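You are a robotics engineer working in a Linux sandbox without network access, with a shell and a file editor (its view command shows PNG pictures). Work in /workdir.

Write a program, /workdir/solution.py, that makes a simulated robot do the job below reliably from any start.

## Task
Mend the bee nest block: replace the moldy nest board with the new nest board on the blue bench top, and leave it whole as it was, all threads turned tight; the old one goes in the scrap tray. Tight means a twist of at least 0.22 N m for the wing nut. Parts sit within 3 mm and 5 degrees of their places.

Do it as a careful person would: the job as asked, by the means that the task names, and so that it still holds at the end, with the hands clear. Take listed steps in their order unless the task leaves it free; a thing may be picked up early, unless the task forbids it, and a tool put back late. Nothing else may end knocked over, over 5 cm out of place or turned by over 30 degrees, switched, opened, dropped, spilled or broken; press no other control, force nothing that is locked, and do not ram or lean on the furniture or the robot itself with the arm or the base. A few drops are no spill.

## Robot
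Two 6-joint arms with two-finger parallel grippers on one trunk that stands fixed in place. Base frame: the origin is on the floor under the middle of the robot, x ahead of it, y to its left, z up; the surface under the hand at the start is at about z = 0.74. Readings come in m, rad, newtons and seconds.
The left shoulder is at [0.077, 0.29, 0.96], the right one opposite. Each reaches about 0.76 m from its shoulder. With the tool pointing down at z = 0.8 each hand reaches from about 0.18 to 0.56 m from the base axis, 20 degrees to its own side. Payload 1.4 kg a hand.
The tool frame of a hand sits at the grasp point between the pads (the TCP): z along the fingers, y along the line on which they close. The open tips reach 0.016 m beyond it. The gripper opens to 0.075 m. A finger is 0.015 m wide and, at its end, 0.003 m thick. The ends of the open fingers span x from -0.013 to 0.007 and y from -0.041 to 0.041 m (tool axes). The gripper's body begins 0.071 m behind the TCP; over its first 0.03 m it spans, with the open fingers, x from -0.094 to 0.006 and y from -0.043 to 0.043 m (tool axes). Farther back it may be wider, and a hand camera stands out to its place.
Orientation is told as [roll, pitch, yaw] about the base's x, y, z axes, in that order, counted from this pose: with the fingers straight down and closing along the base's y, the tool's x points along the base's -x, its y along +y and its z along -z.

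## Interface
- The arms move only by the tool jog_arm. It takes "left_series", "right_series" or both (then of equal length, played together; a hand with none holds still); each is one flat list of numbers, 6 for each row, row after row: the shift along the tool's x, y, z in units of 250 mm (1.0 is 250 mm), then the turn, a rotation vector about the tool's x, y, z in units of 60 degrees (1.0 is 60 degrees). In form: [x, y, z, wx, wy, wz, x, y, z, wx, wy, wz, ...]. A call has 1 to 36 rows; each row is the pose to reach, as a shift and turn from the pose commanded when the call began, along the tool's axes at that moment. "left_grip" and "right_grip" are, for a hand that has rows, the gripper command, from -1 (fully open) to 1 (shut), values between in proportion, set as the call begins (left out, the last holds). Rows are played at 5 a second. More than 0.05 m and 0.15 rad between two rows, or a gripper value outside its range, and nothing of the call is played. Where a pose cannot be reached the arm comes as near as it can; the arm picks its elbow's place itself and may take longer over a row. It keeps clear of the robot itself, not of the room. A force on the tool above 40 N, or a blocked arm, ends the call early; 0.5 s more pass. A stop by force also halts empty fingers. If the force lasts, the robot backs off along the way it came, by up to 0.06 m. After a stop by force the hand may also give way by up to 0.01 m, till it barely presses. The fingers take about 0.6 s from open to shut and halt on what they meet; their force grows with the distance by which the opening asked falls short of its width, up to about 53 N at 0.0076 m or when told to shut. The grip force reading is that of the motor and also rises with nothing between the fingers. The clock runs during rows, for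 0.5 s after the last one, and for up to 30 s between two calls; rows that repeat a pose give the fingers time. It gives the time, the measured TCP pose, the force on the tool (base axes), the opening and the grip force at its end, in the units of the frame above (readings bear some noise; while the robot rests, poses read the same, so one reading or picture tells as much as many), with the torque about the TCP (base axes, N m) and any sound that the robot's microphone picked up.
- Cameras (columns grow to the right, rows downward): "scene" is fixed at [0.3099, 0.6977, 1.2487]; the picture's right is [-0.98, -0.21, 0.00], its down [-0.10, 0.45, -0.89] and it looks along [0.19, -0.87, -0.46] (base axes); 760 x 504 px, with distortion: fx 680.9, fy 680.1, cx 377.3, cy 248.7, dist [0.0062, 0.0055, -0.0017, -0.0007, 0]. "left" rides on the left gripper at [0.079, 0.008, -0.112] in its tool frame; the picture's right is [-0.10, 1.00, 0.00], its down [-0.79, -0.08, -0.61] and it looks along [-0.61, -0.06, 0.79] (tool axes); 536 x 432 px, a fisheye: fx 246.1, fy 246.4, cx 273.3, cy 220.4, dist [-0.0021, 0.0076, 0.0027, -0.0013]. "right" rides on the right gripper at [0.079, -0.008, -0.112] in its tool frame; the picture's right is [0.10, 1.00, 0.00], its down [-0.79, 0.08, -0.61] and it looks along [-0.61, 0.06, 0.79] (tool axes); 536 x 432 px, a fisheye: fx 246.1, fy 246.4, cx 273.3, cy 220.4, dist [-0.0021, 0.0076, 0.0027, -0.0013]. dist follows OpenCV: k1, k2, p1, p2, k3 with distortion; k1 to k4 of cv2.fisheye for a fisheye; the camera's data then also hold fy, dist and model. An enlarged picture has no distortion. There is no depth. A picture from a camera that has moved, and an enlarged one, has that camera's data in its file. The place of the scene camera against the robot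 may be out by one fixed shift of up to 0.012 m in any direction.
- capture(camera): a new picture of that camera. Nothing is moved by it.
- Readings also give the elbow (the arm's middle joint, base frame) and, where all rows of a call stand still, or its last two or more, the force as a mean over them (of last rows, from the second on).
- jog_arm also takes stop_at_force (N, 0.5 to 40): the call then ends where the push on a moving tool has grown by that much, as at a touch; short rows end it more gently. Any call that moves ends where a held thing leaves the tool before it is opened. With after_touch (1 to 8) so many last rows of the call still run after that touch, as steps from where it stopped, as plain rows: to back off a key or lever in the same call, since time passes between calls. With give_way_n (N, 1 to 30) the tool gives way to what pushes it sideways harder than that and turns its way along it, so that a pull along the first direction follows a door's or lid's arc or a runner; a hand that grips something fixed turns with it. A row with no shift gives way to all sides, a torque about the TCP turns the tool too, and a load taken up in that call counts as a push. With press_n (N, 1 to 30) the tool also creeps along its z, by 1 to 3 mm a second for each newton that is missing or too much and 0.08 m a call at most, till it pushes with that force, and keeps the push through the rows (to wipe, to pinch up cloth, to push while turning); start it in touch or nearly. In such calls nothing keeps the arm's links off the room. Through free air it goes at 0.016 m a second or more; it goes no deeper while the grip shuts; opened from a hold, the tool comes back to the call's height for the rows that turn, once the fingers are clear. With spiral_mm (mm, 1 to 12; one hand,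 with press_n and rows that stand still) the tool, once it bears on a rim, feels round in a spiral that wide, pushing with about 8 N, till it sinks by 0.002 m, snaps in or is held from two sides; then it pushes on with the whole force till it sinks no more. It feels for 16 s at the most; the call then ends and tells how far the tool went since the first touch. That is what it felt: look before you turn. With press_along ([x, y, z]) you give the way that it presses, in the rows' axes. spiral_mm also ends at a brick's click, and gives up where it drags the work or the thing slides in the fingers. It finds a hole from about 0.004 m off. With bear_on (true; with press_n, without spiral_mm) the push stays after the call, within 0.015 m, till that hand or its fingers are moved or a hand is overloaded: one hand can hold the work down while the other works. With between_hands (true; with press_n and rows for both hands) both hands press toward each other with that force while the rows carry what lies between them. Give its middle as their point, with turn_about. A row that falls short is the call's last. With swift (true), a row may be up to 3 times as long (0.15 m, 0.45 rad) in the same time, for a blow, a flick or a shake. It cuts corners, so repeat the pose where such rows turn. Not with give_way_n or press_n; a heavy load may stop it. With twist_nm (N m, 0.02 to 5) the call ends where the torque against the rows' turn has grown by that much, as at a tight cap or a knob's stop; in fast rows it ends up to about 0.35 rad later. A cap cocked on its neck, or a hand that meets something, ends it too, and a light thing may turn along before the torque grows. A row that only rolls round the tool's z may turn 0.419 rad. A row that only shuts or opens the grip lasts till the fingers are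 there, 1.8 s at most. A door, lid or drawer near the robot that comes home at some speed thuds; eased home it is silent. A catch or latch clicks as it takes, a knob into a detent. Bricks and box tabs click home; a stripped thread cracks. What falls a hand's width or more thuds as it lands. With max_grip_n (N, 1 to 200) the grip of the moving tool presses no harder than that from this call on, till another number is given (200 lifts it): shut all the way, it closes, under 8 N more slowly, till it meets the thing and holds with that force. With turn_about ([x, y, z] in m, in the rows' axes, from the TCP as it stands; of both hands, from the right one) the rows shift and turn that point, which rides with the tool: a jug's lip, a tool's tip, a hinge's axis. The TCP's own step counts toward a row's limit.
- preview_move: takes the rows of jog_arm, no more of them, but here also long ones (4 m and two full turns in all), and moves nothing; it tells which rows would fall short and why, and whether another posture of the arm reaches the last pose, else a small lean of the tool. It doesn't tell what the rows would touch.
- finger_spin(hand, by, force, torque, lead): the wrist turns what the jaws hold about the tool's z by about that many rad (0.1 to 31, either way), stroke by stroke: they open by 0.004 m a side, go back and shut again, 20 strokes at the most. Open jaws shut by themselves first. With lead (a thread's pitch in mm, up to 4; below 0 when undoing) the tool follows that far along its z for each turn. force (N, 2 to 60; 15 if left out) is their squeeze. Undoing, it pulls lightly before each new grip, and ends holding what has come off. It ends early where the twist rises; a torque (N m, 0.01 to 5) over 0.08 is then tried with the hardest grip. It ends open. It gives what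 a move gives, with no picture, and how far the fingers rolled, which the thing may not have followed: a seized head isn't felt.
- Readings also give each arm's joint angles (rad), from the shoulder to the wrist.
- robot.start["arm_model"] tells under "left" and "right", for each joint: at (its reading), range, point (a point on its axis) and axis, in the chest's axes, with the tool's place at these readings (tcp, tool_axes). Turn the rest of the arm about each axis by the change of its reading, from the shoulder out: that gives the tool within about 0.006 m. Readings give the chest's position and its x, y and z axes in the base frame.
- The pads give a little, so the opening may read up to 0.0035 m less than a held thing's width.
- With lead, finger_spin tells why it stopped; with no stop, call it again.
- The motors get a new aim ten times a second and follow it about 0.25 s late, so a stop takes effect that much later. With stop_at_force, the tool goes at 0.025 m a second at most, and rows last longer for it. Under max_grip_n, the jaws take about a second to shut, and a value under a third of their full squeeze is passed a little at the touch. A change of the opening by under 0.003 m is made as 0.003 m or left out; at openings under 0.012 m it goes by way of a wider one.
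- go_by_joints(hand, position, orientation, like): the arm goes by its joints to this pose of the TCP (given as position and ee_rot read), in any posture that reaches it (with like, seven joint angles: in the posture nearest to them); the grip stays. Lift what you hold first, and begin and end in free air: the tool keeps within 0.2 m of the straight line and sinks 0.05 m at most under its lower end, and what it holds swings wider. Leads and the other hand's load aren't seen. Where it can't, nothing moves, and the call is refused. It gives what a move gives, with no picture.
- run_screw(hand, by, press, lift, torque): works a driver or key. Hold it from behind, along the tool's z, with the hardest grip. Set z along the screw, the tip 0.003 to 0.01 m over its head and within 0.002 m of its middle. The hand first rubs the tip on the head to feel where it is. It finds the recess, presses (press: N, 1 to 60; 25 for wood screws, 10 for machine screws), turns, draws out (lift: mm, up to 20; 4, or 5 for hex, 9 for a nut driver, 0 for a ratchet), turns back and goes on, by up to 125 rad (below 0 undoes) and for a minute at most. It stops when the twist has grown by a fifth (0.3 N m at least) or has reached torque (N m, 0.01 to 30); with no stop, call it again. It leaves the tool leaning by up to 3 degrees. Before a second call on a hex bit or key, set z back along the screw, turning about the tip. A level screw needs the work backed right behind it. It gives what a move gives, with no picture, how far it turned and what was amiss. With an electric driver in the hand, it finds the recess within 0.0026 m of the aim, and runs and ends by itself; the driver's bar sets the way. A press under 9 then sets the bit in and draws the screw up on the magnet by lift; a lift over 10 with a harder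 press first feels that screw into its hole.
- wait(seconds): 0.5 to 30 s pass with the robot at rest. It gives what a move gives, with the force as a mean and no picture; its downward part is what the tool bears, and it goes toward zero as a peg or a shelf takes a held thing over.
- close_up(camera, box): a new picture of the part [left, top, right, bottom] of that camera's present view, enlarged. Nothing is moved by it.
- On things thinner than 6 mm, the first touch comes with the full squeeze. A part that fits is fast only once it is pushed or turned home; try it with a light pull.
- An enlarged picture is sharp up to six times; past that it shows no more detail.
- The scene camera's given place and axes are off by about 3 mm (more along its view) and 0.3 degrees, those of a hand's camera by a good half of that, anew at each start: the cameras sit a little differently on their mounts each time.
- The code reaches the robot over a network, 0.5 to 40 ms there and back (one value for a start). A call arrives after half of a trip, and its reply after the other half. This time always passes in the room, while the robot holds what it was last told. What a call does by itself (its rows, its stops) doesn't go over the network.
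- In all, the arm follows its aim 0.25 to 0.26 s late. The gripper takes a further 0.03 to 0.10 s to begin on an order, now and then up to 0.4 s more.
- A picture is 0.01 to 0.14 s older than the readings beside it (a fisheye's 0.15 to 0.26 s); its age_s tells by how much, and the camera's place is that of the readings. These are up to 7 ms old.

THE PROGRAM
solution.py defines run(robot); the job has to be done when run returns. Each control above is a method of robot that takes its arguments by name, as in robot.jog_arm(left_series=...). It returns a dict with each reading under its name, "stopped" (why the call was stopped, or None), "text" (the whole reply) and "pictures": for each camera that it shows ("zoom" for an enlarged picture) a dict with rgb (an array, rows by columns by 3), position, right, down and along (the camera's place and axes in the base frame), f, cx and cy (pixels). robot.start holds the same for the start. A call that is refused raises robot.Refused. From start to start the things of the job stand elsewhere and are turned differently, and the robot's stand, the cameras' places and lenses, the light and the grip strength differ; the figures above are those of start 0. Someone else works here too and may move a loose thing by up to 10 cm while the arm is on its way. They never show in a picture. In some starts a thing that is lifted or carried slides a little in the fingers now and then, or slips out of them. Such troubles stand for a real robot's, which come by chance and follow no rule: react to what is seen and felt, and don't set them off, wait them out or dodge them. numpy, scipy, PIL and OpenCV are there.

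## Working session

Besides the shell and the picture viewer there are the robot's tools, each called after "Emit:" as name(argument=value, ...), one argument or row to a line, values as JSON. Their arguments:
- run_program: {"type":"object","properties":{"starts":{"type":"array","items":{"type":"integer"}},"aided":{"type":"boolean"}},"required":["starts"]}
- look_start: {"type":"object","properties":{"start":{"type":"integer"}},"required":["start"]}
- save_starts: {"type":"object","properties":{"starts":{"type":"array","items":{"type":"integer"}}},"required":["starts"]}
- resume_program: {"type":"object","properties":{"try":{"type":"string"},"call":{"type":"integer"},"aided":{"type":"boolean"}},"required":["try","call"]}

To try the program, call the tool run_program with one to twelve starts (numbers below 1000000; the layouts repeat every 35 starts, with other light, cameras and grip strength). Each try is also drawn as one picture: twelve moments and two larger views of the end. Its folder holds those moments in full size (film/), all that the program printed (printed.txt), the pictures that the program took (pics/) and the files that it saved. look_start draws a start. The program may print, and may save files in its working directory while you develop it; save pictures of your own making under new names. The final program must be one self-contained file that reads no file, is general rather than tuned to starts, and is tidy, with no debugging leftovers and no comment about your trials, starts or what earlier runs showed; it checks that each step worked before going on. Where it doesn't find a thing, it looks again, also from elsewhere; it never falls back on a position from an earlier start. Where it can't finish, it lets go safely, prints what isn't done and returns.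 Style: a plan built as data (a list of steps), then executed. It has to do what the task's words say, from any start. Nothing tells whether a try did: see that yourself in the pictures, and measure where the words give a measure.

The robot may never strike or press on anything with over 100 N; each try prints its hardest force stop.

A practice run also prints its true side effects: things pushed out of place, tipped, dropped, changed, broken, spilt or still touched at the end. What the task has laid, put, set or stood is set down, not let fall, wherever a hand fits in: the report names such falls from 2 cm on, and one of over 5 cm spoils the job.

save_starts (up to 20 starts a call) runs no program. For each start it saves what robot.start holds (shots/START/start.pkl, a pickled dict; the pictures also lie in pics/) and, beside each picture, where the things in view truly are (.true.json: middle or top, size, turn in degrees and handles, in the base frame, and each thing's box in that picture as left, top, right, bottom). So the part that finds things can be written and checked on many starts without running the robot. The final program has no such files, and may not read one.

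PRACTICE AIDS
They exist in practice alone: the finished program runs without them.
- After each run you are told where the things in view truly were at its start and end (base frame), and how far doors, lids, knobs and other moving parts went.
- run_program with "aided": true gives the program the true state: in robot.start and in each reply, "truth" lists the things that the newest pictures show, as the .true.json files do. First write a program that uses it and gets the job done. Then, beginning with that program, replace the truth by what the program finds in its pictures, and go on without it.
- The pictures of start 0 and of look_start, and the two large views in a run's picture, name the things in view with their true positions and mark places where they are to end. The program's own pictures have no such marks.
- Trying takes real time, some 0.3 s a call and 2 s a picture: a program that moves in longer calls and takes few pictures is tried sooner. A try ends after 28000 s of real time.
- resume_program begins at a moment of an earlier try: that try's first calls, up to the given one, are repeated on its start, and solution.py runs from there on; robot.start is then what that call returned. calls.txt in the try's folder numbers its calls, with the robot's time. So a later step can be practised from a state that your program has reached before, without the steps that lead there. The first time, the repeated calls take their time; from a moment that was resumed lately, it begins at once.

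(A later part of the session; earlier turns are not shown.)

```bash
cd /workdir/dev && cat src/d_arm.py; cat s2.py
```

```text
# ---------------------------------------------------------------- what is known, and how well

class Belief:
    """A Kalman filter over the errors of both arms and the places of the things."""

    def __init__(self):
        self.mean = np.zeros(0)
        self.covariance = np.zeros((0, 0))

    def add(self, mean, sigma):
        self.mean = np.append(self.mean, mean)
        self.covariance = linalg.block_diag(self.covariance, np.diag(np.square(sigma)))
        return np.arange(len(self.mean) - len(mean), len(self.mean))

    def copy(self, source, target):
        """Make some entries a copy of others, so that later news about the arms corrects both."""
        order = np.arange(len(self.mean))
        order[target] = source
        self.mean, self.covariance = self.mean[order], self.covariance[np.ix_(order, order)]

    def loosen(self, index, sigma):
        self.covariance[index, index] += np.square(sigma)

    def fade(self, index, keep, sigma):
        """Keep only a share of what is known about these entries."""
        self.mean[index] *= keep
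        self.covariance[index] *= keep[:, None]
        self.covariance[:, index] *= keep
        self.loosen(index, sigma * np.sqrt(1 - keep ** 2))

    def linearise(self, index, function, x):
        """A function of some entries at x: its value, its slope and its covariance."""
        value = function(x)
        slope = np.transpose([function(x + 1e-6 * axis) - value for axis in np.eye(len(x))]) / 1e-6
        return value, slope, slope @ self.covariance[np.ix_(index, index)] @ slope.T

    def update(self, index, residual, noise):
        """Draw residual(entries) toward zero, unless that would be too great a surprise."""
        mean = self.mean
        for _ in range(3):
            miss, slope, spread = self.linearise(index, residual, mean[index])
            news = slope @ (mean - self.mean)[index] - miss
            gain = self.covariance[:, index] @ slope.T @ inv(spread + noise)
            mean = self.mean + gain @ news
        if news @ inv(spread + noise) @ news > 45:
            return False
        self.mean = mean
        self.covariance = self.covariance - gain @ (spread + noise) @ gain.T
        return True


# ---------------------------------------------------------------- moving an arm

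FRICTION = np.array([5, 13.5, 7.5, 6, 7, 6]) * 1e-3
SAG = np.array([0, 0, -3, 0, 0, 0]) * 1e-3
PLAY = np.array([2.7, 1.5, 1.3, 1.2, 1.7, 1.1]) * 1e-3
BEND, WOBBLE = 2.5e-3, 1.3e-3
STIFFNESS = np.array([80, 80, 80, 10, 10, 10])
FAST, STEADY, SLOW, CREEP = 36 * MM, 22 * MM, 8 * MM, 3 * MM
BLOCKED = 8 * MM
TOUCH, UP = np.zeros(3), np.array([0, 0, 1.0])


def eased(rows):
    """Shares of a path, one for each row, that start and end gently."""
    count = int(np.ceil(rows)) + 2
    k = np.arange(1, count + 1)
    pace = np.minimum(np.minimum(k, k[::-1]), 3)
    return np.cumsum(pace) / pace.sum()


def strides(poses):
    """The lengths of the steps between poses; a turn counts as it shows a sixth of a metre away."""
    steps = twist(poses[:-1], poses[1:]).reshape(-1, 2, 3)
    return (np.linalg.norm(steps, axis=2) / [1, 6]).max(1)


class Arm(Viewer):
    """An arm, moved by true poses: its joints' offsets, play and friction are learnt and allowed for."""

    def __init__(self, robot, side, belief):
        super().__init__(robot, side, belief)
        self.side, self.sign = side, 1 if side == "left" else -1
        self.chain = Chain(robot.start, side)
        self.offsets = belief.add(np.zeros(6), np.full(6, 0.03))
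        self.bend = belief.add(np.zeros(6), np.full(6, BEND))
        self.wobble = belief.add(np.zeros(6), np.full(6, WOBBLE))
        self.play = belief.add(PLAY, 0.3 * PLAY)
        self.mount = belief.add(np.zeros(6), six(2 * MM, 0.003))
        self.errors = np.concatenate([self.offsets, self.bend, self.wobble, self.play, self.mount])
        self.friction, self.sag, self.lag = FRICTION.copy(), SAG.copy(), np.zeros(6)
        self.motors, self.command = self.chain.at, None
        self.fingers_found = self.calibrated = False
        self.read(robot.start)
        self.first_pose = self.chain.forward(self.motors)
        self.told_mount = inv(self.first_pose) @ self.whole_view.told_pose

    def read(self, reply):
        """Take in a reply; the joint angles and the pose each make up for the other's rounding."""
        turn = Rotation.from_euler("xyz", reply[self.side + "_ee_rot"]).as_matrix() @ TOOL_DOWN
        told = pose(reply[self.side + "_position"], turn)
        angles = np.delete(reply[self.side + "_joint angles"], 2)
        self.pass_through(self.chain.approach(angles, told, six(0.18 * MM, 7e-4), np.full(6, 6e-4)))
        self.opening = reply[self.side + "_width"]
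        self.twist = reply[self.side + "_wrist_torque"][2]

    def pass_through(self, motors):
        """Each link trails its motor within the gear's play, and grows less well known as it turns."""
        gone = motors - self.motors
        self.lag = np.clip(self.lag + gone / PLAY, -1, 1)
        self.belief.fade(self.bend, np.exp(-np.abs(gone) / 0.8), BEND)
        self.belief.fade(self.wobble, np.exp(-np.abs(gone) / 0.02), WOBBLE)
        self.motors = motors

    def joints(self, errors=None):
        errors = self.belief.mean[self.errors] if errors is None else errors
        offsets, bend, wobble, play, _ = errors.reshape(5, 6)
        return self.motors + offsets + bend + wobble - play * self.lag

    def pose(self):
        return self.chain.forward(self.joints())

    def camera(self, errors=None):
        errors = self.belief.mean[self.errors] if errors is None else errors
        return self.chain.forward(self.joints(errors)) @ self.told_mount @ nudge(errors[-6:])

    def slack(self, poses):
        return self.chain.slack(self.chain.inverse(poses), self.belief.mean[self.offsets])

    def view(self, picture, motors):
        """A whole picture that was taken at these motor angles, placed by all that is known of the arm by now."""
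        tool = self.chain.forward(motors + self.belief.mean[self.offsets])
        return View(picture, tool @ self.told_mount @ nudge(self.belief.mean[self.mount]),
                    hand_shape(FULL_OPENING).blank(2 * MM).at(tool))

    def find_fingers(self):
        """Learn from the open fingers' outline how the camera sits on the hand."""
        picture = self.photo(carry(self.pose(), corners((-0.03, -0.06, -0.04), (0.008, 0.06, 0.016))), 4)
        outline = fingertip_outline(1) + fingertip_outline(-1)
        fit = fit_shape(picture, outline, inv(self.told_mount), six(2 * MM, 0.003))
        return fit is not None and fit.quality > 0.5 and self.belief.update(
            self.mount, lambda x: as_six(inv(self.told_mount @ nudge(x) @ fit.pose)),
            fit.covariance + np.diag(six(0.3 * MM, 0.003) ** 2))

    def anchor(self):
        """Make the pose that is read the commanded one."""
        motors = np.clip(self.motors, *(self.chain.range + [[0.003], [-0.003]]))
        T = self.chain.forward(motors)
        turn = Rotation.from_matrix(T[:3, :3] @ TOOL_DOWN).as_euler("xyz")
        self.read(self.robot.go_by_joints(hand=self.side, position=T[:3, 3].tolist(), orientation=turn.tolist(),
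                                          like=np.insert(motors, 2, 0).tolist()))
        self.command = motors

    def send(self, commands, via=(), **options):
        """Play joint commands as rows of jog_arm; False if they ended at the twist that was asked for."""
        for first in range(0, len(commands), 36):
            if self.command is None:
                self.anchor()
            batch = np.clip(commands[first:first + 36], *(self.chain.range + [[0.003], [-0.003]]))
            rows = as_six(inv(self.chain.forward(self.command)) @ self.chain.forward(batch))
            for before, row in zip(rows[:, 3:], rows[1:, 3:]):
                if before @ row < -4:
                    row -= 2 * np.pi * unit(row)
            steps = np.linalg.norm(np.diff(rows, axis=0, prepend=0).reshape(-1, 2, 3), axis=2)
            swift = {"swift": True} if (steps > [0.049, 0.147]).any() else {}
            series = (rows / six(0.25, 60 * DEG)).ravel().tolist()
            reply = self.robot.jog_arm(**{self.side + "_series": series}, **swift, **options)
            self.command = batch[-1]
            if reply["stopped"] or "out of reach" in reply["text"]:
                self.read(reply)
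                self.command = None
                if "torque" in (reply["stopped"] or "") and "twist_nm" in options:
                    return False
                raise Trouble(f"the {self.side} arm stopped short: {reply['stopped'] or 'out of reach'}")
        for motors in via:
            self.pass_through(motors)
        self.read(reply)
        return True

    def ways(self, path):
        """The direction in which each joint runs at each posture of a path; 0 for one that stays."""
        ways, farthest, since = np.zeros_like(path), self.joints(), np.zeros(6, int)
        for k, posture in enumerate(path):
            for j, gone in enumerate(posture - farthest):
                onward, clear = gone * ways[k, j] > 0, abs(gone) > 1e-3
                if clear and not onward:
                    ways[since[j]:, j] = np.sign(gone)
                if clear or onward:
                    farthest[j], since[j] = posture[j], k + 1
        return ways

    def follow(self, path, rest=2, push=None, **options):
        """Run through true postures.

        In contact, `push` is the force (base axes) to press with beyond what the path itself causes.
        """
        if np.isnan(path).any():
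            raise Trouble(f"the {self.side} arm cannot reach there")
        path = np.vstack([path] + [path[-1]] * rest)
        ways, before = self.ways(path), self.motors
        motors = before + path - self.joints() + (ways - self.lag) * np.abs(ways) * self.belief.mean[self.play]
        commands = motors + self.sag + ways * self.friction
        if push is not None:
            commands += np.einsum("nij,i->nj", self.chain.jacobian(path)[:, :3], push) / STIFFNESS
        if not self.send(commands, motors[:-2 - rest], **options):
            return False
        if push is None:
            short = np.clip(motors[-1] - self.motors, -0.008, 0.008) * (np.abs(self.motors - before) > 0.003)
            self.sag += 0.13 * short
            self.friction = np.clip(self.friction + 0.13 * short * ways[-1], 0.4 * FRICTION, 1.6 * FRICTION)
        return True

    def line(self, goal, pace=SLOW, **options):
        """Move the tool straight to a pose."""
        start = self.pose()
        way = as_six(inv(start) @ goal)
        shares = eased(strides(np.array([start, goal]))[0] / pace)
        return self.follow(self.chain.inverse([start @ nudge(way * share) for share in shares]), **options)

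    def run_along(self, trail, pace, **options):
        """Move along a close sequence of postures."""
        gone = np.append(0, np.cumsum(strides(self.chain.forward(trail)) + 1e-9))
        marks = eased(gone[-1] / pace) * gone[-1]
        return self.follow(np.transpose([np.interp(marks, gone, angles) for angles in trail.T]), **options)

    def settle(self, goal, tolerance, **options):
        """Move on toward a pose, asking a little less each time; False if something keeps the tool from it."""
        for k in range(6):
            if distance(self.pose(), goal) < tolerance * (1 + 0.25 * k):
                break
            self.line(goal, **options)
            if distance(self.pose(), goal) > BLOCKED:
                return False
        return distance(self.pose(), goal) < 3 * tolerance

    def relax(self):
        """Stay here, with no push left in the joints."""
        self.send(np.array([self.motors + self.sag] * 2))

    def grip(self, opening):
        self.send(np.array([self.motors + self.sag] * 4), **{self.side + "_grip": 1 - 2 * opening / FULL_OPENING})

    def dipped(self, depth):
        """The posture with the tool lowered by the shoulder alone, which is the truest way down."""
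        q = self.joints()
        q[1] -= depth / self.chain.jacobian(q)[2, 1]
        return q

    def dip(self, depth):
        self.follow(np.linspace(self.joints(), self.dipped(depth), 4)[1:], push=TOUCH)

from st import *
j=state(8); arm=j.arms[0]; B=j.block.pose()
for n in j.nuts: n.missing=True; n.base=None
g,c,sg=grasps_of('board'); ways=lattice([0],[0,8,16,24],[0,15,30,42]).reshape(-1,3)
for k,(_,lean,back) in enumerate(ways):
    out=[]
    for n in (2,3,4,5):
        for i,l in enumerate(j.layers): l.missing=i>=n; l.base=j.block if i<n else None
        for h in (ROD_TOP+18*MM,ROD_TOP+5*MM,ROD_TOP-20*MM):
            P=B@level(0,0,h,0); tool=P@g[k]; cam=tool@arm.told_mount
            shape=j.shape_of(j.foot)[0].at(B)+solid(box(BOARD)).at(P).blank(.4*MM)+hand_shape(.058).at(tool).blank(.8*MM)
            m=shape.seen_from(cam[:3,3]); ok=arm.whole_view.covers(arm.whole_view.project(carry(inv(cam),m[:,0]))); m=m[ok]
            along=np.abs(m[:,1]@B[:3,0])>.9
            out.append('%3d/%-3d'%(along.sum(),(~along).sum()))
        out.append('|')
    print('lean %2d back %2d'%(lean,back),int(sg[k]),'%.2f'%c[k],*out)
```

```bash
cd /workdir/dev && cat log.py; cat mk.py; grep -h "^drag" ../runs/037_start*/printed.txt | cut -c1-220 | head -40
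```

```text
# ---- development logging (never part of the final program)
import sys, pickle, time, traceback, builtins
np.set_printoptions(precision=1,suppress=True,linewidth=220)
_G={'photos':[],'t':0.0,'n':0,'replies':[],'f':None,'truth':{},'t0':time.time(),'job':None}
def L(*a):
    if _G['f'] is None: _G['f']=open(_G.get('logname','log.txt'),'w')
    builtins.print('%4d %6.1f'%(_G['n'],_G['t']),*a,file=_G['f'],flush=True)
def print(*a):
    L('##',*a)
    e=sys.exc_info()[1]
    if e is not None and not isinstance(e,Trouble): L('EXC',traceback.format_exc()[-900:])
    if str(a[0]).startswith(('not done','end','CRASH','The nest')): builtins.print('%d %.0fs'%(_G['n'],_G['t']),*a)
    if not _G.get('replay'): pickle.dump(_G['replies'],open('replies.pkl','wb')); pickle.dump(_G['photos'],open('photos.pkl','wb'))
class _Rec:
    def __init__(s,r): s.r=r; s.Refused=r.Refused; s.start=r.start; _G['replies'].append(('start',{},r.start))
    def __getattr__(s,name):
        def call(**k):
            try: rep=getattr(s.r,name)(**k)
            except s.r.Refused as e:
                _G['replies'].append((name,k,str(e))); L('REFUSED',name,e); raise
            _G['n']+=1; _G['t']=rep.get('t',_G['t'])
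            slim={a:b for a,b in rep.items() if a!='pictures'}
            slim['pictures']={c:{**{a:b for a,b in p.items() if a!='rgb'},'sum':int(np.asarray(p['rgb'],np.int64).sum())} for c,p in rep.get('pictures',{}).items()}
            _G['replies'].append((name,k,slim))
            if rep.get('truth'): _G['truth']=rep['truth']
            if rep.get('stopped'): L('STOP',rep['stopped'][:150])
            for l in rep.get('text','').split('\n'):
                if any(w in l for w in('sound','hear','thud','click','crack')): L('SOUND',l[:150])
            return rep
        return call
def _fmt(T): return '(%.1f %.1f %.1f | %.1f t%.1f)'%(*(T[:3,3]*1e3),yaw_of(T)/DEG,tilt_of(T)/DEG)
def _true(thing):
    key={'foot':'foot','board':'nest board','roof':'roof','nut':'wing nut','toppled':'wing nut','tray':'scrap tray'}[thing.kind]
    if thing.base is None: return ''
    c=carry(thing.pose(),[[0,0,(ROD_TOP if thing.kind=='foot' else thing.size[2])/2]])[0]
    T=[t for t in _G['truth'] if key in t['name'] and 'centre' in t]
    if not T: return ''
    t=min(T,key=lambda t:np.linalg.norm(t['centre']-c))
    return 'TRUE d%s yaw %.0f tilt %s'%((t['centre']-c)*1e3,wrap((t['yaw']+(0 if thing.kind=='nut' else 90))*DEG-yaw_of(thing.pose()),np.pi)/DEG,t['tilt'])
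def _wrap(cls,name,after=None,before=None):
    f=getattr(cls,name)
    def g(s,*a,**k):
        x=before(s,*a,**k) if before else None
        r=f(s,*a,**k)
        if after: after(s,r,x,*a,**k)
        return r
    setattr(cls,name,g)
_fs=fit_shape
def fit_shape(picture,shape,guess,spread):
    r=_fs(picture,shape,guess,spread); _G.setdefault('fits',[]).append((r,picture,shape,guess)); return r
def _fit_after(s,r,x,arm,thing,T,spread,*a,**k):
    F=[f for f in _G['fits'] if f[0]]; b=max(F,key=lambda f:f[0].quality,default=None)
    L('   fit',thing.name+'~'*(thing.kind=='toppled'),arm.name[0],*(('q %.2f'%b[0].quality,'d',as_six(inv(b[3])@b[0].pose)*1e3,'sd',np.sqrt(np.diag(b[0].covariance))*1e3) if b else ['none']),'' if r else 'FAILED')
    if 'hook' in _G: _G['hook'](s,arm,thing,T,spread,b,r)
_wrap(Scene,'fit',_fit_after,lambda s,*a,**k:_G.__setitem__('fits',[]))
_wrap(Scene,'learn',lambda s,r,x,arm,thing,fit:L('   learn',_fmt(thing.pose()),_true(thing),'' if r else 'REJECTED'))
_wrap(Scene,'gauge_held',lambda s,r,x,p,*a:L('  held',p.name,'moved',as_six(inv(x)@p.offset)*1e3,'w %.1f'%(p.base.opening*1e3),_fmt(p.pose()),_true(p)),lambda s,p,*a:p.offset)
_wrap(Scene,'gauge_nut',lambda s,r,x,arm,n,**k:L('  nut rise %.2f'%((n.offset[2,3]-SEAT)*1e3),'yaw %.0f'%(yaw_of(n.pose())/DEG),_true(n)))
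_wrap(Scene,'shades',lambda s,r,x,arm:L('shades',np.round(r*100)))
_wrap(Arm,'find_fingers',lambda s,r,x:L('fingers',s.side,r,s.belief.mean[s.mount]*1e3))
_wrap(Arm,'line',lambda s,r,x,goal,*a,**k:L('    line',s.side[0],'go',x,'err',twist(goal,s.pose())*1e3),lambda s,goal,*a,**k:twist(s.pose(),goal)[:3]*1e3)
_wrap(Arm,'dip',lambda s,r,x,d:L('    dip %.1f went'%(d*1e3),twist(x,s.pose())*1e3),lambda s,d:s.pose())
_wrap(Arm,'grip',lambda s,r,x,o:L('    grip %.0f -> %.1f'%(o*1e3,s.opening*1e3),'F',_G['replies'][-1][2].get(s.side+'_gripper_force'),'moved',twist(x,s.pose())*1e3),lambda s,o:s.pose())
_wrap(Hands,'travel',lambda s,r,x,arm,goal:L('  travel',arm.side[0],_fmt(arm.pose()),'err',twist(goal,arm.pose())*1e3))
def _lu(s,r,x,p,aim):
    arm=p.base; land=inv(s.block.pose())@arm.chain.forward(arm.dipped(r))@p.offset
    L('  line_up calls',_G['n']-x,'drop %.1f'%(r*1e3),'aim',aim*1e3,'landing',_fmt(land))
_wrap(Hands,'line_up',_lu,lambda s,*a:_G['n'])
_wrap(Planner,'best_transfer',lambda s,r,x,p,*a,**k:L(' transfer',p.name,'%.2f'%r[0],*((r[1].side,'grasp',_fmt(r[2]),_fmt(r[3])) if r[1] else ())))
_wrap(Planner,'best_spot',lambda s,r,x,p,*a,**k:L(' spot',p.name,'%.2f'%r[0],r[1].side,'grasp',_fmt(r[2]),_fmt(r[3])))
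_wrap(Planner,'best_pinch',lambda s,r,x,n:L(' pinch',n.name,'%.2f'%r[0],r[1].side,'grasp',_fmt(r[2]),_fmt(n.pose())))
_wrap(Planner,'best_work_pose',lambda s,r,x,*a:L(' work pose',_fmt(s.block.pose()),_fmt(r),'%.2f'%s.work_merit(r)))
_wrap(Wrench,'turn',lambda s,r,x,h,pace,push,**k:L('  turn %.0f -> %.0f'%(x/DEG,s.heading()/DEG),'push',push,'T %.2f'%s.arm.twist,'w %.1f'%(s.arm.opening*1e3),'err',twist(s.tool(s.heading(),s.rise()),s.arm.pose())*1e3,'' if r else 'TWIST'),lambda s,*a,**k:s.heading())
_wrap(Wrench,'comes_free',lambda s,r,x:L('  free?',r,'%.1f'%((s.arm.pose()[2,3]-x)*1e3)),lambda s:s.arm.pose()[2,3])
def _photo(s,r,x,*a,**k):
    j=_G['job']; _G['photos'].append(dict(k=len(_G['replies'])-1,side=s.name,camera=s.camera(),tool=s.pose(),opening=s.opening,whole=not a,things={t.name:(t.kind,t.pose(),t.base is j.block,t.base in j.arms) for t in j.known()}))
_wrap(Arm,'photo',_photo)
_wrap(Scene,'spot',lambda s,r,x,arm,t,v:L(' spot?',t.name,arm.side,r,_fmt(t.pose()) if r else '',_true(t) if r else ''))
_wrap(Scene,'spot_on_rods',lambda s,r,x,arm,t:L(' on rods?',t.name,r,_fmt(t.pose()),_true(t)))
_wrap(Scene,'lose',lambda s,r,x,t:L(' lose',t.name,_fmt(x),'->',_fmt(t.pose()),'block' if t.base is s.block else ''),lambda s,t:t.pose())
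_wrap(Job,'__init__',lambda s,r,x,robot:_G.__setitem__('job',s))
_run=run
def run(robot):
    try: _run(_Rec(robot))
    except Exception:
        print('CRASH',traceback.format_exc()[-700:])
    print('end real %.0f s'%(time.time()-_G['t0']))
#!/usr/bin/env python3
# mk.py [extra files...] -> solution.py
import glob,sys
s=''.join(open(f).read() for f in sorted(glob.glob('/workdir/dev/src/*.py')))
for f in sys.argv[1:]: s+='\n'+open(f).read()
compile(s,'solution.py','exec'); open('/workdir/solution.py','w').write(s); print(len(s.splitlines()),'lines')
drag the roof (578.0 -99.9 740.0 | 19.8 t0.0) to (558.0 -79.9 740.0 | 19.8 t0.0) got (571.2 -97.4 740.0 | 19.1 t0.0) ease 0.91 TRUE d[-12.2 -20.6   0. ] yaw -2 tilt 0
drag the new nest board (588.8 374.3 740.0 | 4.9 t0.0) to (448.8 414.3 740.0 | 4.9 t0.0) got (479.8 408.5 740.0 | 4.3 t0.0) ease -0.16 TRUE d[ 21.2 -10.5  -0.5] yaw -0 tilt 0
drag the new nest board (479.8 408.5 740.0 | 4.3 t0.0) to (479.8 428.5 740.0 | 4.3 t0.0) got (481.7 409.0 740.0 | 4.5 t0.0) ease -0.10 TRUE d[ 19.3 -11.   -0.5] yaw -0 tilt 0
drag the new nest board (481.7 409.0 740.0 | 4.5 t0.0) to (481.7 429.0 740.0 | 4.5 t0.0) got (482.0 408.9 740.0 | 4.4 t0.0) ease -0.11 TRUE d[19.  -9.9 -0.5] yaw -0 tilt 0
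drag the new nest board (482.0 408.9 740.0 | 4.4 t0.0) to (502.0 408.9 740.0 | 4.4 t0.0) got (482.4 407.1 740.0 | 4.4 t0.0) ease -0.19 TRUE d[18.6 -8.1 -0.5] yaw -0 tilt 0
drag the new nest board (482.4 407.1 740.0 | 4.4 t0.0) to (502.4 407.1 740.0 | 4.4 t0.0) got (483.0 408.0 740.0 | 4.7 t0.0) ease -0.11 TRUE d[19.  -9.  -0.5] yaw -1 tilt 0
drag the new nest board (483.0 408.0 740.0 | 4.7 t0.0) to (483.0 428.0 740.0 | 4.7 t0.0) got (482.7 409.7 740.0 | 4.9 t0.0) ease -0.04 TRUE d[ 19.3 -10.7  -0.5] yaw -1 tilt 0
drag the new nest board (526.7 125.5 740.0 | 172.7 t0.0) to (526.7 45.5 740.0 | 172.7 t0.0) got (529.6 71.7 740.0 | 169.3 t0.0) ease 0.97 TRUE d[ 1.4  8.3 -0.5] yaw 1 tilt 0
drag the roof (520.9 -160.3 740.0 | 39.8 t0.0) to (460.9 -180.3 740.0 | 39.8 t0.0) got (500.8 -166.9 740.0 | 39.6 t0.0) ease 0.97 TRUE d[2.2 2.9 0. ] yaw 0 tilt 0
drag the new nest board (560.0 108.6 740.0 | 78.5 t0.0) to (560.0 108.6 740.0 | 78.5 t0.0) got (557.7 106.5 740.0 | 78.3 t0.0) ease 0.46 TRUE d[ 1.3  3.5 -0.5] yaw -0 tilt 0
drag the roof (279.1 -40.2 740.0 | 60.1 t0.0) to (319.1 -40.2 740.0 | 60.1 t0.0) got (288.2 -43.9 740.0 | 57.9 t0.0) ease 0.35 TRUE d[0.8 2.9 0. ] yaw -1 tilt 0
drag the new nest board (528.5 113.2 740.0 | 16.8 t0.0) to (468.5 133.2 740.0 | 16.8 t0.0) got (498.0 127.0 740.0 | 14.9 t0.0) ease 0.90 TRUE d[-2.  -4.  -0.5] yaw -1 tilt 0
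drag the roof (359.0 178.0 740.0 | 20.0 t0.0) to (359.0 158.0 740.0 | 20.0 t0.0) got (362.3 174.8 740.0 | 20.1 t0.0) ease 0.90 TRUE d[-2.3 -2.8  0. ] yaw -1 tilt 0
drag the roof (336.0 14.2 740.0 | 48.0 t0.0) to (316.0 14.2 740.0 | 48.0 t0.0) got (337.7 12.4 740.0 | 48.1 t0.0) ease -0.10 TRUE d[-3.7 -3.4  0. ] yaw -1 tilt 180
drag the roof (337.7 12.4 740.0 | 48.1 t0.0) to (317.7 12.4 740.0 | 48.1 t0.0) got (338.3 11.9 740.0 | 48.1 t0.0) ease -0.13 TRUE d[-4.3 -2.9  0. ] yaw -1 tilt 180
drag the roof (338.3 11.9 740.0 | 48.1 t0.0) to (318.3 11.9 740.0 | 48.1 t0.0) got (337.6 11.6 740.0 | 48.3 t0.0) ease -0.11 TRUE d[-3.6 -2.6  0. ] yaw -1 tilt 180
drag the roof (337.6 11.6 740.0 | 48.3 t0.0) to (317.6 11.6 740.0 | 48.3 t0.0) got (336.2 11.5 740.0 | 47.9 t0.0) ease -0.05 TRUE d[-3.2 -2.5  0. ] yaw -1 tilt 180
drag the new nest board (355.6 284.7 740.0 | 3.7 t0.0) to (295.6 224.7 740.0 | 3.7 t0.0) got (316.3 241.0 740.0 | 12.5 t0.0) ease 0.56 TRUE d[-6.3 10.  -0.5] yaw 2 tilt 0
```

```bash
cd /workdir/dev && python3 s2.py; grep -n "SLIP" ../runs/037_start15/log.txt; grep -n "##" ../runs/037_start15/log.txt | head -40
```

```text
lean  0 back  0 1 0.18  14/92   12/92   41/92  |  12/100  12/100  41/100 |  12/106  12/106  41/106 |  12/114  12/114  41/114 |
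lean  0 back 15 1 0.11  33/127  33/127  51/127 |  33/135  31/135  49/135 |  31/141  31/141  41/141 |  31/149  29/149  39/149 |
lean  0 back 30 1 0.15  63/132  52/132  61/129 |  53/140  49/139  51/136 |  50/145  39/141  49/142 |  40/149  37/149  39/150 |
lean  0 back 42 1 0.21  81/132  70/132  63/133 |  71/140  68/140  60/137 |  59/146  56/145  48/142 |  56/153  45/149  38/150 |
lean  8 back  0 1 0.10  44/130  34/127  60/127 |  34/135  34/135  60/135 |  34/141  32/141  50/141 |  32/149  30/149  48/149 |
lean  8 back 15 1 0.03  67/132  64/132  70/131 |  65/140  54/140  60/135 |  55/145  51/144  58/141 |  52/150  41/149  48/149 |
lean  8 back 30 1 0.07  89/132  83/132  82/132 |  85/140  73/140  69/139 |  75/146  61/146  59/141 |  63/154  58/152  55/149 |
lean  8 back 42 1 0.13 107/132 102/132  84/132 | 103/140  91/140  72/140 |  92/146  79/146  66/141 |  80/154  67/153  54/149 |
lean 16 back  0 0 0.16  71/103  67/108  53/122 |  67/111  55/116  48/126 |  57/117  52/121  38/132 |  54/124  42/125  26/140 |
lean 16 back 15 0 0.09 102/132  89/132  71/132 |  91/140  77/140  59/140 |  81/146  73/146  46/141 |  77/154  60/153  39/149 |
lean 16 back 30 1 0.13 125/132 117/132  91/132 | 114/140 106/140  77/140 | 102/146  94/146  63/145 |  90/154  74/154  47/149 |
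lean 16 back 42 1 0.19 153/132 136/132 107/132 | 133/140 116/140  87/140 | 122/146 102/146  73/146 | 108/154  90/154  52/149 |
lean 24 back  0 0 0.25 107/70   97/70   69/77  |  96/78   86/78   57/85  |  87/84   74/84   52/87  |  75/92   54/92   36/94  |
lean 24 back 15 0 0.17 140/92  124/102  95/127 | 129/100 113/110  81/135 | 116/106 100/116  69/140 | 105/114  76/124  47/144 |
lean 24 back 30 0 0.22 174/132 157/132 114/132 | 161/140 135/140 100/140 | 141/146 122/146  86/146 | 128/154  95/154  52/149 |
lean 24 back 42 0 0.28 204/132 176/132 131/132 | 182/140 156/140 116/140 | 160/146 141/146  94/146 | 146/154 103/154  59/149 |
336: 247  470.4 SLIP the roof at 130
475: 358  625.9 SLIP the moldy board at 88
585: 444  743.5 SLIP the new nest board at 105
629: 483  795.1 SLIP nest board 4 at 100
25:  20   22.3 ## done: find the things on the bench
33:  25   27.0 ## done: tell which board is moldy
37:  28   35.2 ## done: note where the block stands
59:  45   64.4 ## done: bring the block within easy reach
195: 145  261.3 ## done: take off wing nut 1
321: 236  449.5 ## done: take off wing nut 2
338: 248  471.7 ## trying to lay the roof aside: slip
379: 282  519.5 ## done: lay the roof aside
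384: 285  522.9 ## trying to lay nest board 5 aside: the block is not where it was
424: 319  569.8 ## done: lay nest board 5 aside
459: 347  609.5 ## done: lay nest board 4 aside
477: 359  627.2 ## trying to put the moldy board in the scrap tray: slip
522: 395  675.7 ## done: put the moldy board in the scrap tray
542: 411  702.6 ## trying to push out: the new nest board is not where it was
552: 419  708.5 ## done: push out
587: 445  744.9 ## trying to put the new nest board on the block: slip
596: 452  750.7 ## done: put the new nest board on the block
631: 484  796.5 ## trying to put nest board 4 on the block: slip
640: 491  802.3 ## done: put nest board 4 on the block
679: 528  850.5 ## done: put nest board 5 on the block
700: 543  872.3 ## done: push out
736: 569  903.2 ## done: put the roof on the block
738: 573  911.4 ## done: take the hands away
739: 573  911.4 ## end real 846 s
```

```bash
cd /workdir/dev && sed -n 330,392p ../runs/037_start15/log.txt | cut -c1-210
```

```text
 243  464.3    fit the block l q 0.72 d [-0.5  0.4  0.3  2.2  0.9 -1.7] sd [0.1 0.1 0.1 1.2 0.8 1. ] 
 243  464.3    learn (448.0 8.4 740.0 | 63.0 t0.0) TRUE d[-10.  -14.4  -0.5] yaw -2 tilt 0 
 244  465.8     grip 0 -> 57.3 F 58.9 moved [-1.   0.7 -2.3  2.3  3.4  0. ]
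 245  467.3     line l go [ 1.  -0.5 13. ] err [-0.6  0.2 -1.9  1.9  2.9 -0. ]
 246  468.9     line l go [ 0.6 -0.2 13. ] err [-0.6  0.8 -1.5  2.4  3.7  0.8]
 247  470.4     line l go [ 0.6 -0.8 13. ] err [-0.2  0.5 -2.5  2.7  4.1  0.7]
 247  470.4 SLIP the roof at 130
 248  471.7     grip 70 -> 70.1 F 0.1 moved [ 0.  -0.   0.  -0.  -0.1 -0. ]
 248  471.7 ## trying to lay the roof aside: slip
 249  472.7  lose the roof (447.7 8.9 870.1 | 63.0 t0.3) -> (447.7 8.9 870.1 | 63.0 t0.3) block
 250  474.2     grip 75 -> 75.0 F 0.1 moved [ 0.  0.  0.  0. -0. -0.]
 251  476.2     line l go [ 0.   0.  31.7] err [-0.3  0.3  1.2 -1.  -1.4  0.2]
 254  477.1    fit the block l q 0.70 d [   0.6    0.2   -0.3   -2.5   -0.  -172.6] sd [0.1 0.1 0.4 2.3 2.4 1. ] 
 254  477.1    learn (447.7 9.2 740.0 | 63.1 t0.0) TRUE d[ -9.7 -15.2  -0.5] yaw -2 tilt 0 
 254  477.1  spot? the block left True (447.7 9.2 740.0 | 63.1 t0.0) TRUE d[ -9.7 -15.2  -0.5] yaw -2 tilt 0
 255  477.1    fit the roof l q 0.56 d [  5.1   0.    7.    2.3 -46.1  -4.5] sd [0.2 0.1 0.3 7.4 2.5 1.4] 
 255  477.1  on rods? the roof True (447.7 9.2 844.0 | 62.9 t0.0) TRUE d[ -9.7 -15.2  -1. ] yaw -2 tilt 4
 255  477.1  spot the roof 0.83 right grasp (-18.3 0.0 19.5 | 180.0 t164.0) (580.0 -100.0 740.0 | 20.0 t0.0)
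 257  489.4   travel r (439.7 -6.8 910.0 | -117.2 t163.8) err [ 0.4  0.4  1.5  2.4 -1.1 -0.8]
 258  489.4    fit the block r q 0.57 d [  0.7   1.2   0.7   3.7 -11.8  -3.9] sd [0.1 0.1 0.3 1.3 1.3 1.2] 
 258  489.4    learn (446.1 7.3 740.0 | 62.9 t0.0) TRUE d[ -8.1 -13.3  -0.5] yaw -2 tilt 0 
 259  491.5     line r go [ -1.4  -0.9 -24. ] err [ 1.   0.7  1.9  0.6 -3.4 -2.1]
 260  491.5    fit the block r q 0.55 d [  1.8  -0.2  -0.    0.6 -10.4   0.5] sd [0.1 0.1 0.3 1.3 1.3 1.3] FAILED
 261  491.5    fit the block r q 0.57 d [  1.8  -0.2  -0.    0.9 -10.8   1.2] sd [0.1 0.1 0.4 1.5 1.3 1.4] 
 261  491.5    learn (445.0 5.5 740.0 | 62.9 t0.0) TRUE d[ -7.  -11.5  -0.5] yaw -2 tilt 0 
 262  494.0     line r go [ -0.6  -0.5 -24.1] err [ 0.9  0.6  0.5  0.9 -4.8 -0.3]
 263  494.0    fit the block r q 0.50 d [ 1.7  0.5  0.5 -1.8 -7.4 -2.6] sd [0.1 0.1 0.3 1.3 1.3 1.3] FAILED
 264  494.0    fit the block r q 0.59 d [ 1.9  0.5  0.9 -2.1 -9.8 -0.4] sd [0.1 0.2 0.4 2.  1.9 1.9] 
 264  494.0    learn (443.3 5.0 740.0 | 62.8 t0.0) TRUE d[ -5.3 -11.   -0.5] yaw -2 tilt 0 
 265  495.8     line r go [-1.2  0.5  0.2] err [ 1.   0.1 -0.9 -1.4  0.3 -0.9]
 266  497.1     grip 0 -> 57.0 F 59.0 moved [ 0.  -0.1 -0.2 -0.5 -0.  -0.6]
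 267  498.7     line r go [-0.8  0.4 13. ] err [-0.6 -0.9 -4.6 -3.5  4.5  1.5]
 268  500.2     line r go [ 0.6  0.9 12.9] err [-0.  -0.4 -1.6 -3.9  5.7 -0.9]
 269  501.9     line r go [ 0.   0.4 12.9] err [-0.3 -0.6 -1.6 -4.3  6.4 -0.9]
 270  503.6     line r go [ 0.  0. 14.] err [-0.2 -0.2 -0.4 -3.   3.6 -0. ]
 271  503.6    fit the roof r q 0.89 d [  1.8   0.1  -1.   -0.7 -56.8   6.9] sd [0.1 0.1 0.1 5.6 1.9 0.9] 
 271  503.6   held the roof moved [  1.8   0.1  -1.   -0.7 -56.8   6.9] w 57.0 (443.2 5.6 887.2 | 63.1 t2.6) TRUE d[ -7.1 -12.3  -1.2] yaw -2 tilt 3
 272  507.8   travel r (571.8 -102.4 807.9 | -160.5 t164.8) err [  9.1   3.8   7.4  17.9 -40.2   0.2]
 273  507.8    fit the roof r q 0.94 d [-0.  -0.   0.  -0.9  0.3 -0. ] sd [0.1 0.1 0.1 4.8 1.2 0.8] 
 273  507.8   held the roof moved [-0.  -0.   0.  -0.9  0.3 -0. ] w 57.0 (589.9 -95.8 788.2 | 20.0 t2.5) TRUE d[  0.4 -14.    5.8] yaw -2 tilt 3
 274  509.8     line r go [ -9.1  -3.8 -25.4] err [  3.3   0.8   3.8   4.  -17.9  -1. ]
 275  511.6     line r go [ -3.3  -0.8 -19.8] err [-2.5 -0.7 -3.8 -1.5  9.4 -0.1]
 276  513.1     line r go [2.5 0.7 3.8] err [-0.8 -0.8 -2.9 -5.7  9.4 -1. ]
 277  515.1     line r go [ 0.8  0.8 -7.1] err [-2.3 -0.6  3.7 -1.1  9.1 -0.1]
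 279  517.4     grip 75 -> 75.0 F 0.1 moved [-0.4 -0.2  0.2 -0.6  0.7 -0.1]
 280  519.5     line r go [ 0.  0. 40.] err [-1.3 -0.4 -7.5 -4.1 11.6  0.2]
 281  519.5    fit the roof r q 0.08 d [ 2.1  2.3  1.6  0.4 -2.4 11.1] sd [ 0.5  0.2  0.7 10.1  7.6  2.3] FAILED
 282  519.5    fit the roof r q 0.92 d [-14.2  -0.9 -14.2  -8.7  62.   -0.5] sd [0.1 0.1 0.2 7.7 2.2 1.1] 
 282  519.5    learn (578.8 -100.4 740.0 | 19.9 t0.0) TRUE d[-18.8 -20.6   0. ] yaw -2 tilt 0 
 282  519.5 ## done: lay the roof aside
 282  519.5  transfer nest board 5 1.00 right grasp (-18.3 0.0 19.5 | 180.0 t164.0) (578.8 -100.4 756.0 | 19.9 t0.0)
 283  522.9   travel r (443.3 -14.0 913.7 | -117.4 t161.7) err [  8.6  -2.7   9.1  17.2 -49.8 -13.9]
 284  522.9    fit the block r q 0.07 d [  2.9  -2.8  -2.7 -12.    5.2 -21.4] sd [0.3 0.3 0.6 4.1 4.3 2.9] FAILED
 285  522.9    fit the block r q 0.07 d [ 19.4  10.3   2.1  13.4 -12.6  18.2] sd [0.4 0.5 0.7 5.4 4.2 2.9] FAILED
 285  522.9 ## trying to lay nest board 5 aside: the block is not where it was
 288  527.0     line r go [ 0.   0.  14.2] err [-0.9  0.4 -3.8 -2.3  3.2  1.9]
 290  527.0    fit the block r q 0.27 d [  17.9   36.4    4.8    0.3   58.9 -136.4] sd [0.2 0.2 0.3 2.1 2.6 1.7] FAILED
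 291  527.0    fit the block r q 0.66 d [ 28.7  30.3   6.8  -6.3 -35.   30.7] sd [0.1 0.1 0.2 1.3 1.3 0.8] 
 291  527.0    learn (400.2 19.4 740.0 | 41.7 t0.0) TRUE d[ -7.2 -10.4  -0.5] yaw -2 tilt 0 
 291  527.0  spot? the block right True (400.2 19.4 740.0 | 41.7 t0.0) TRUE d[ -7.2 -10.4  -0.5] yaw -2 tilt 0
 291  527.0  transfer nest board 5 1.00 right grasp (-18.3 0.0 19.5 | 180.0 t164.0) (578.3 -100.3 756.0 | 19.9 t0.0)
 292  531.5   travel r (386.0 9.1 902.7 | -138.0 t164.3) err [-0.5  1.8 -1.8 -4.2  2.3  6. ]
 293  531.5    fit the block r q 0.79 d [ 1.4  1.2  0.6 -0.8  0.6  8.3] sd [0.1 0.1 0.2 1.  0.9 0.7] 
```

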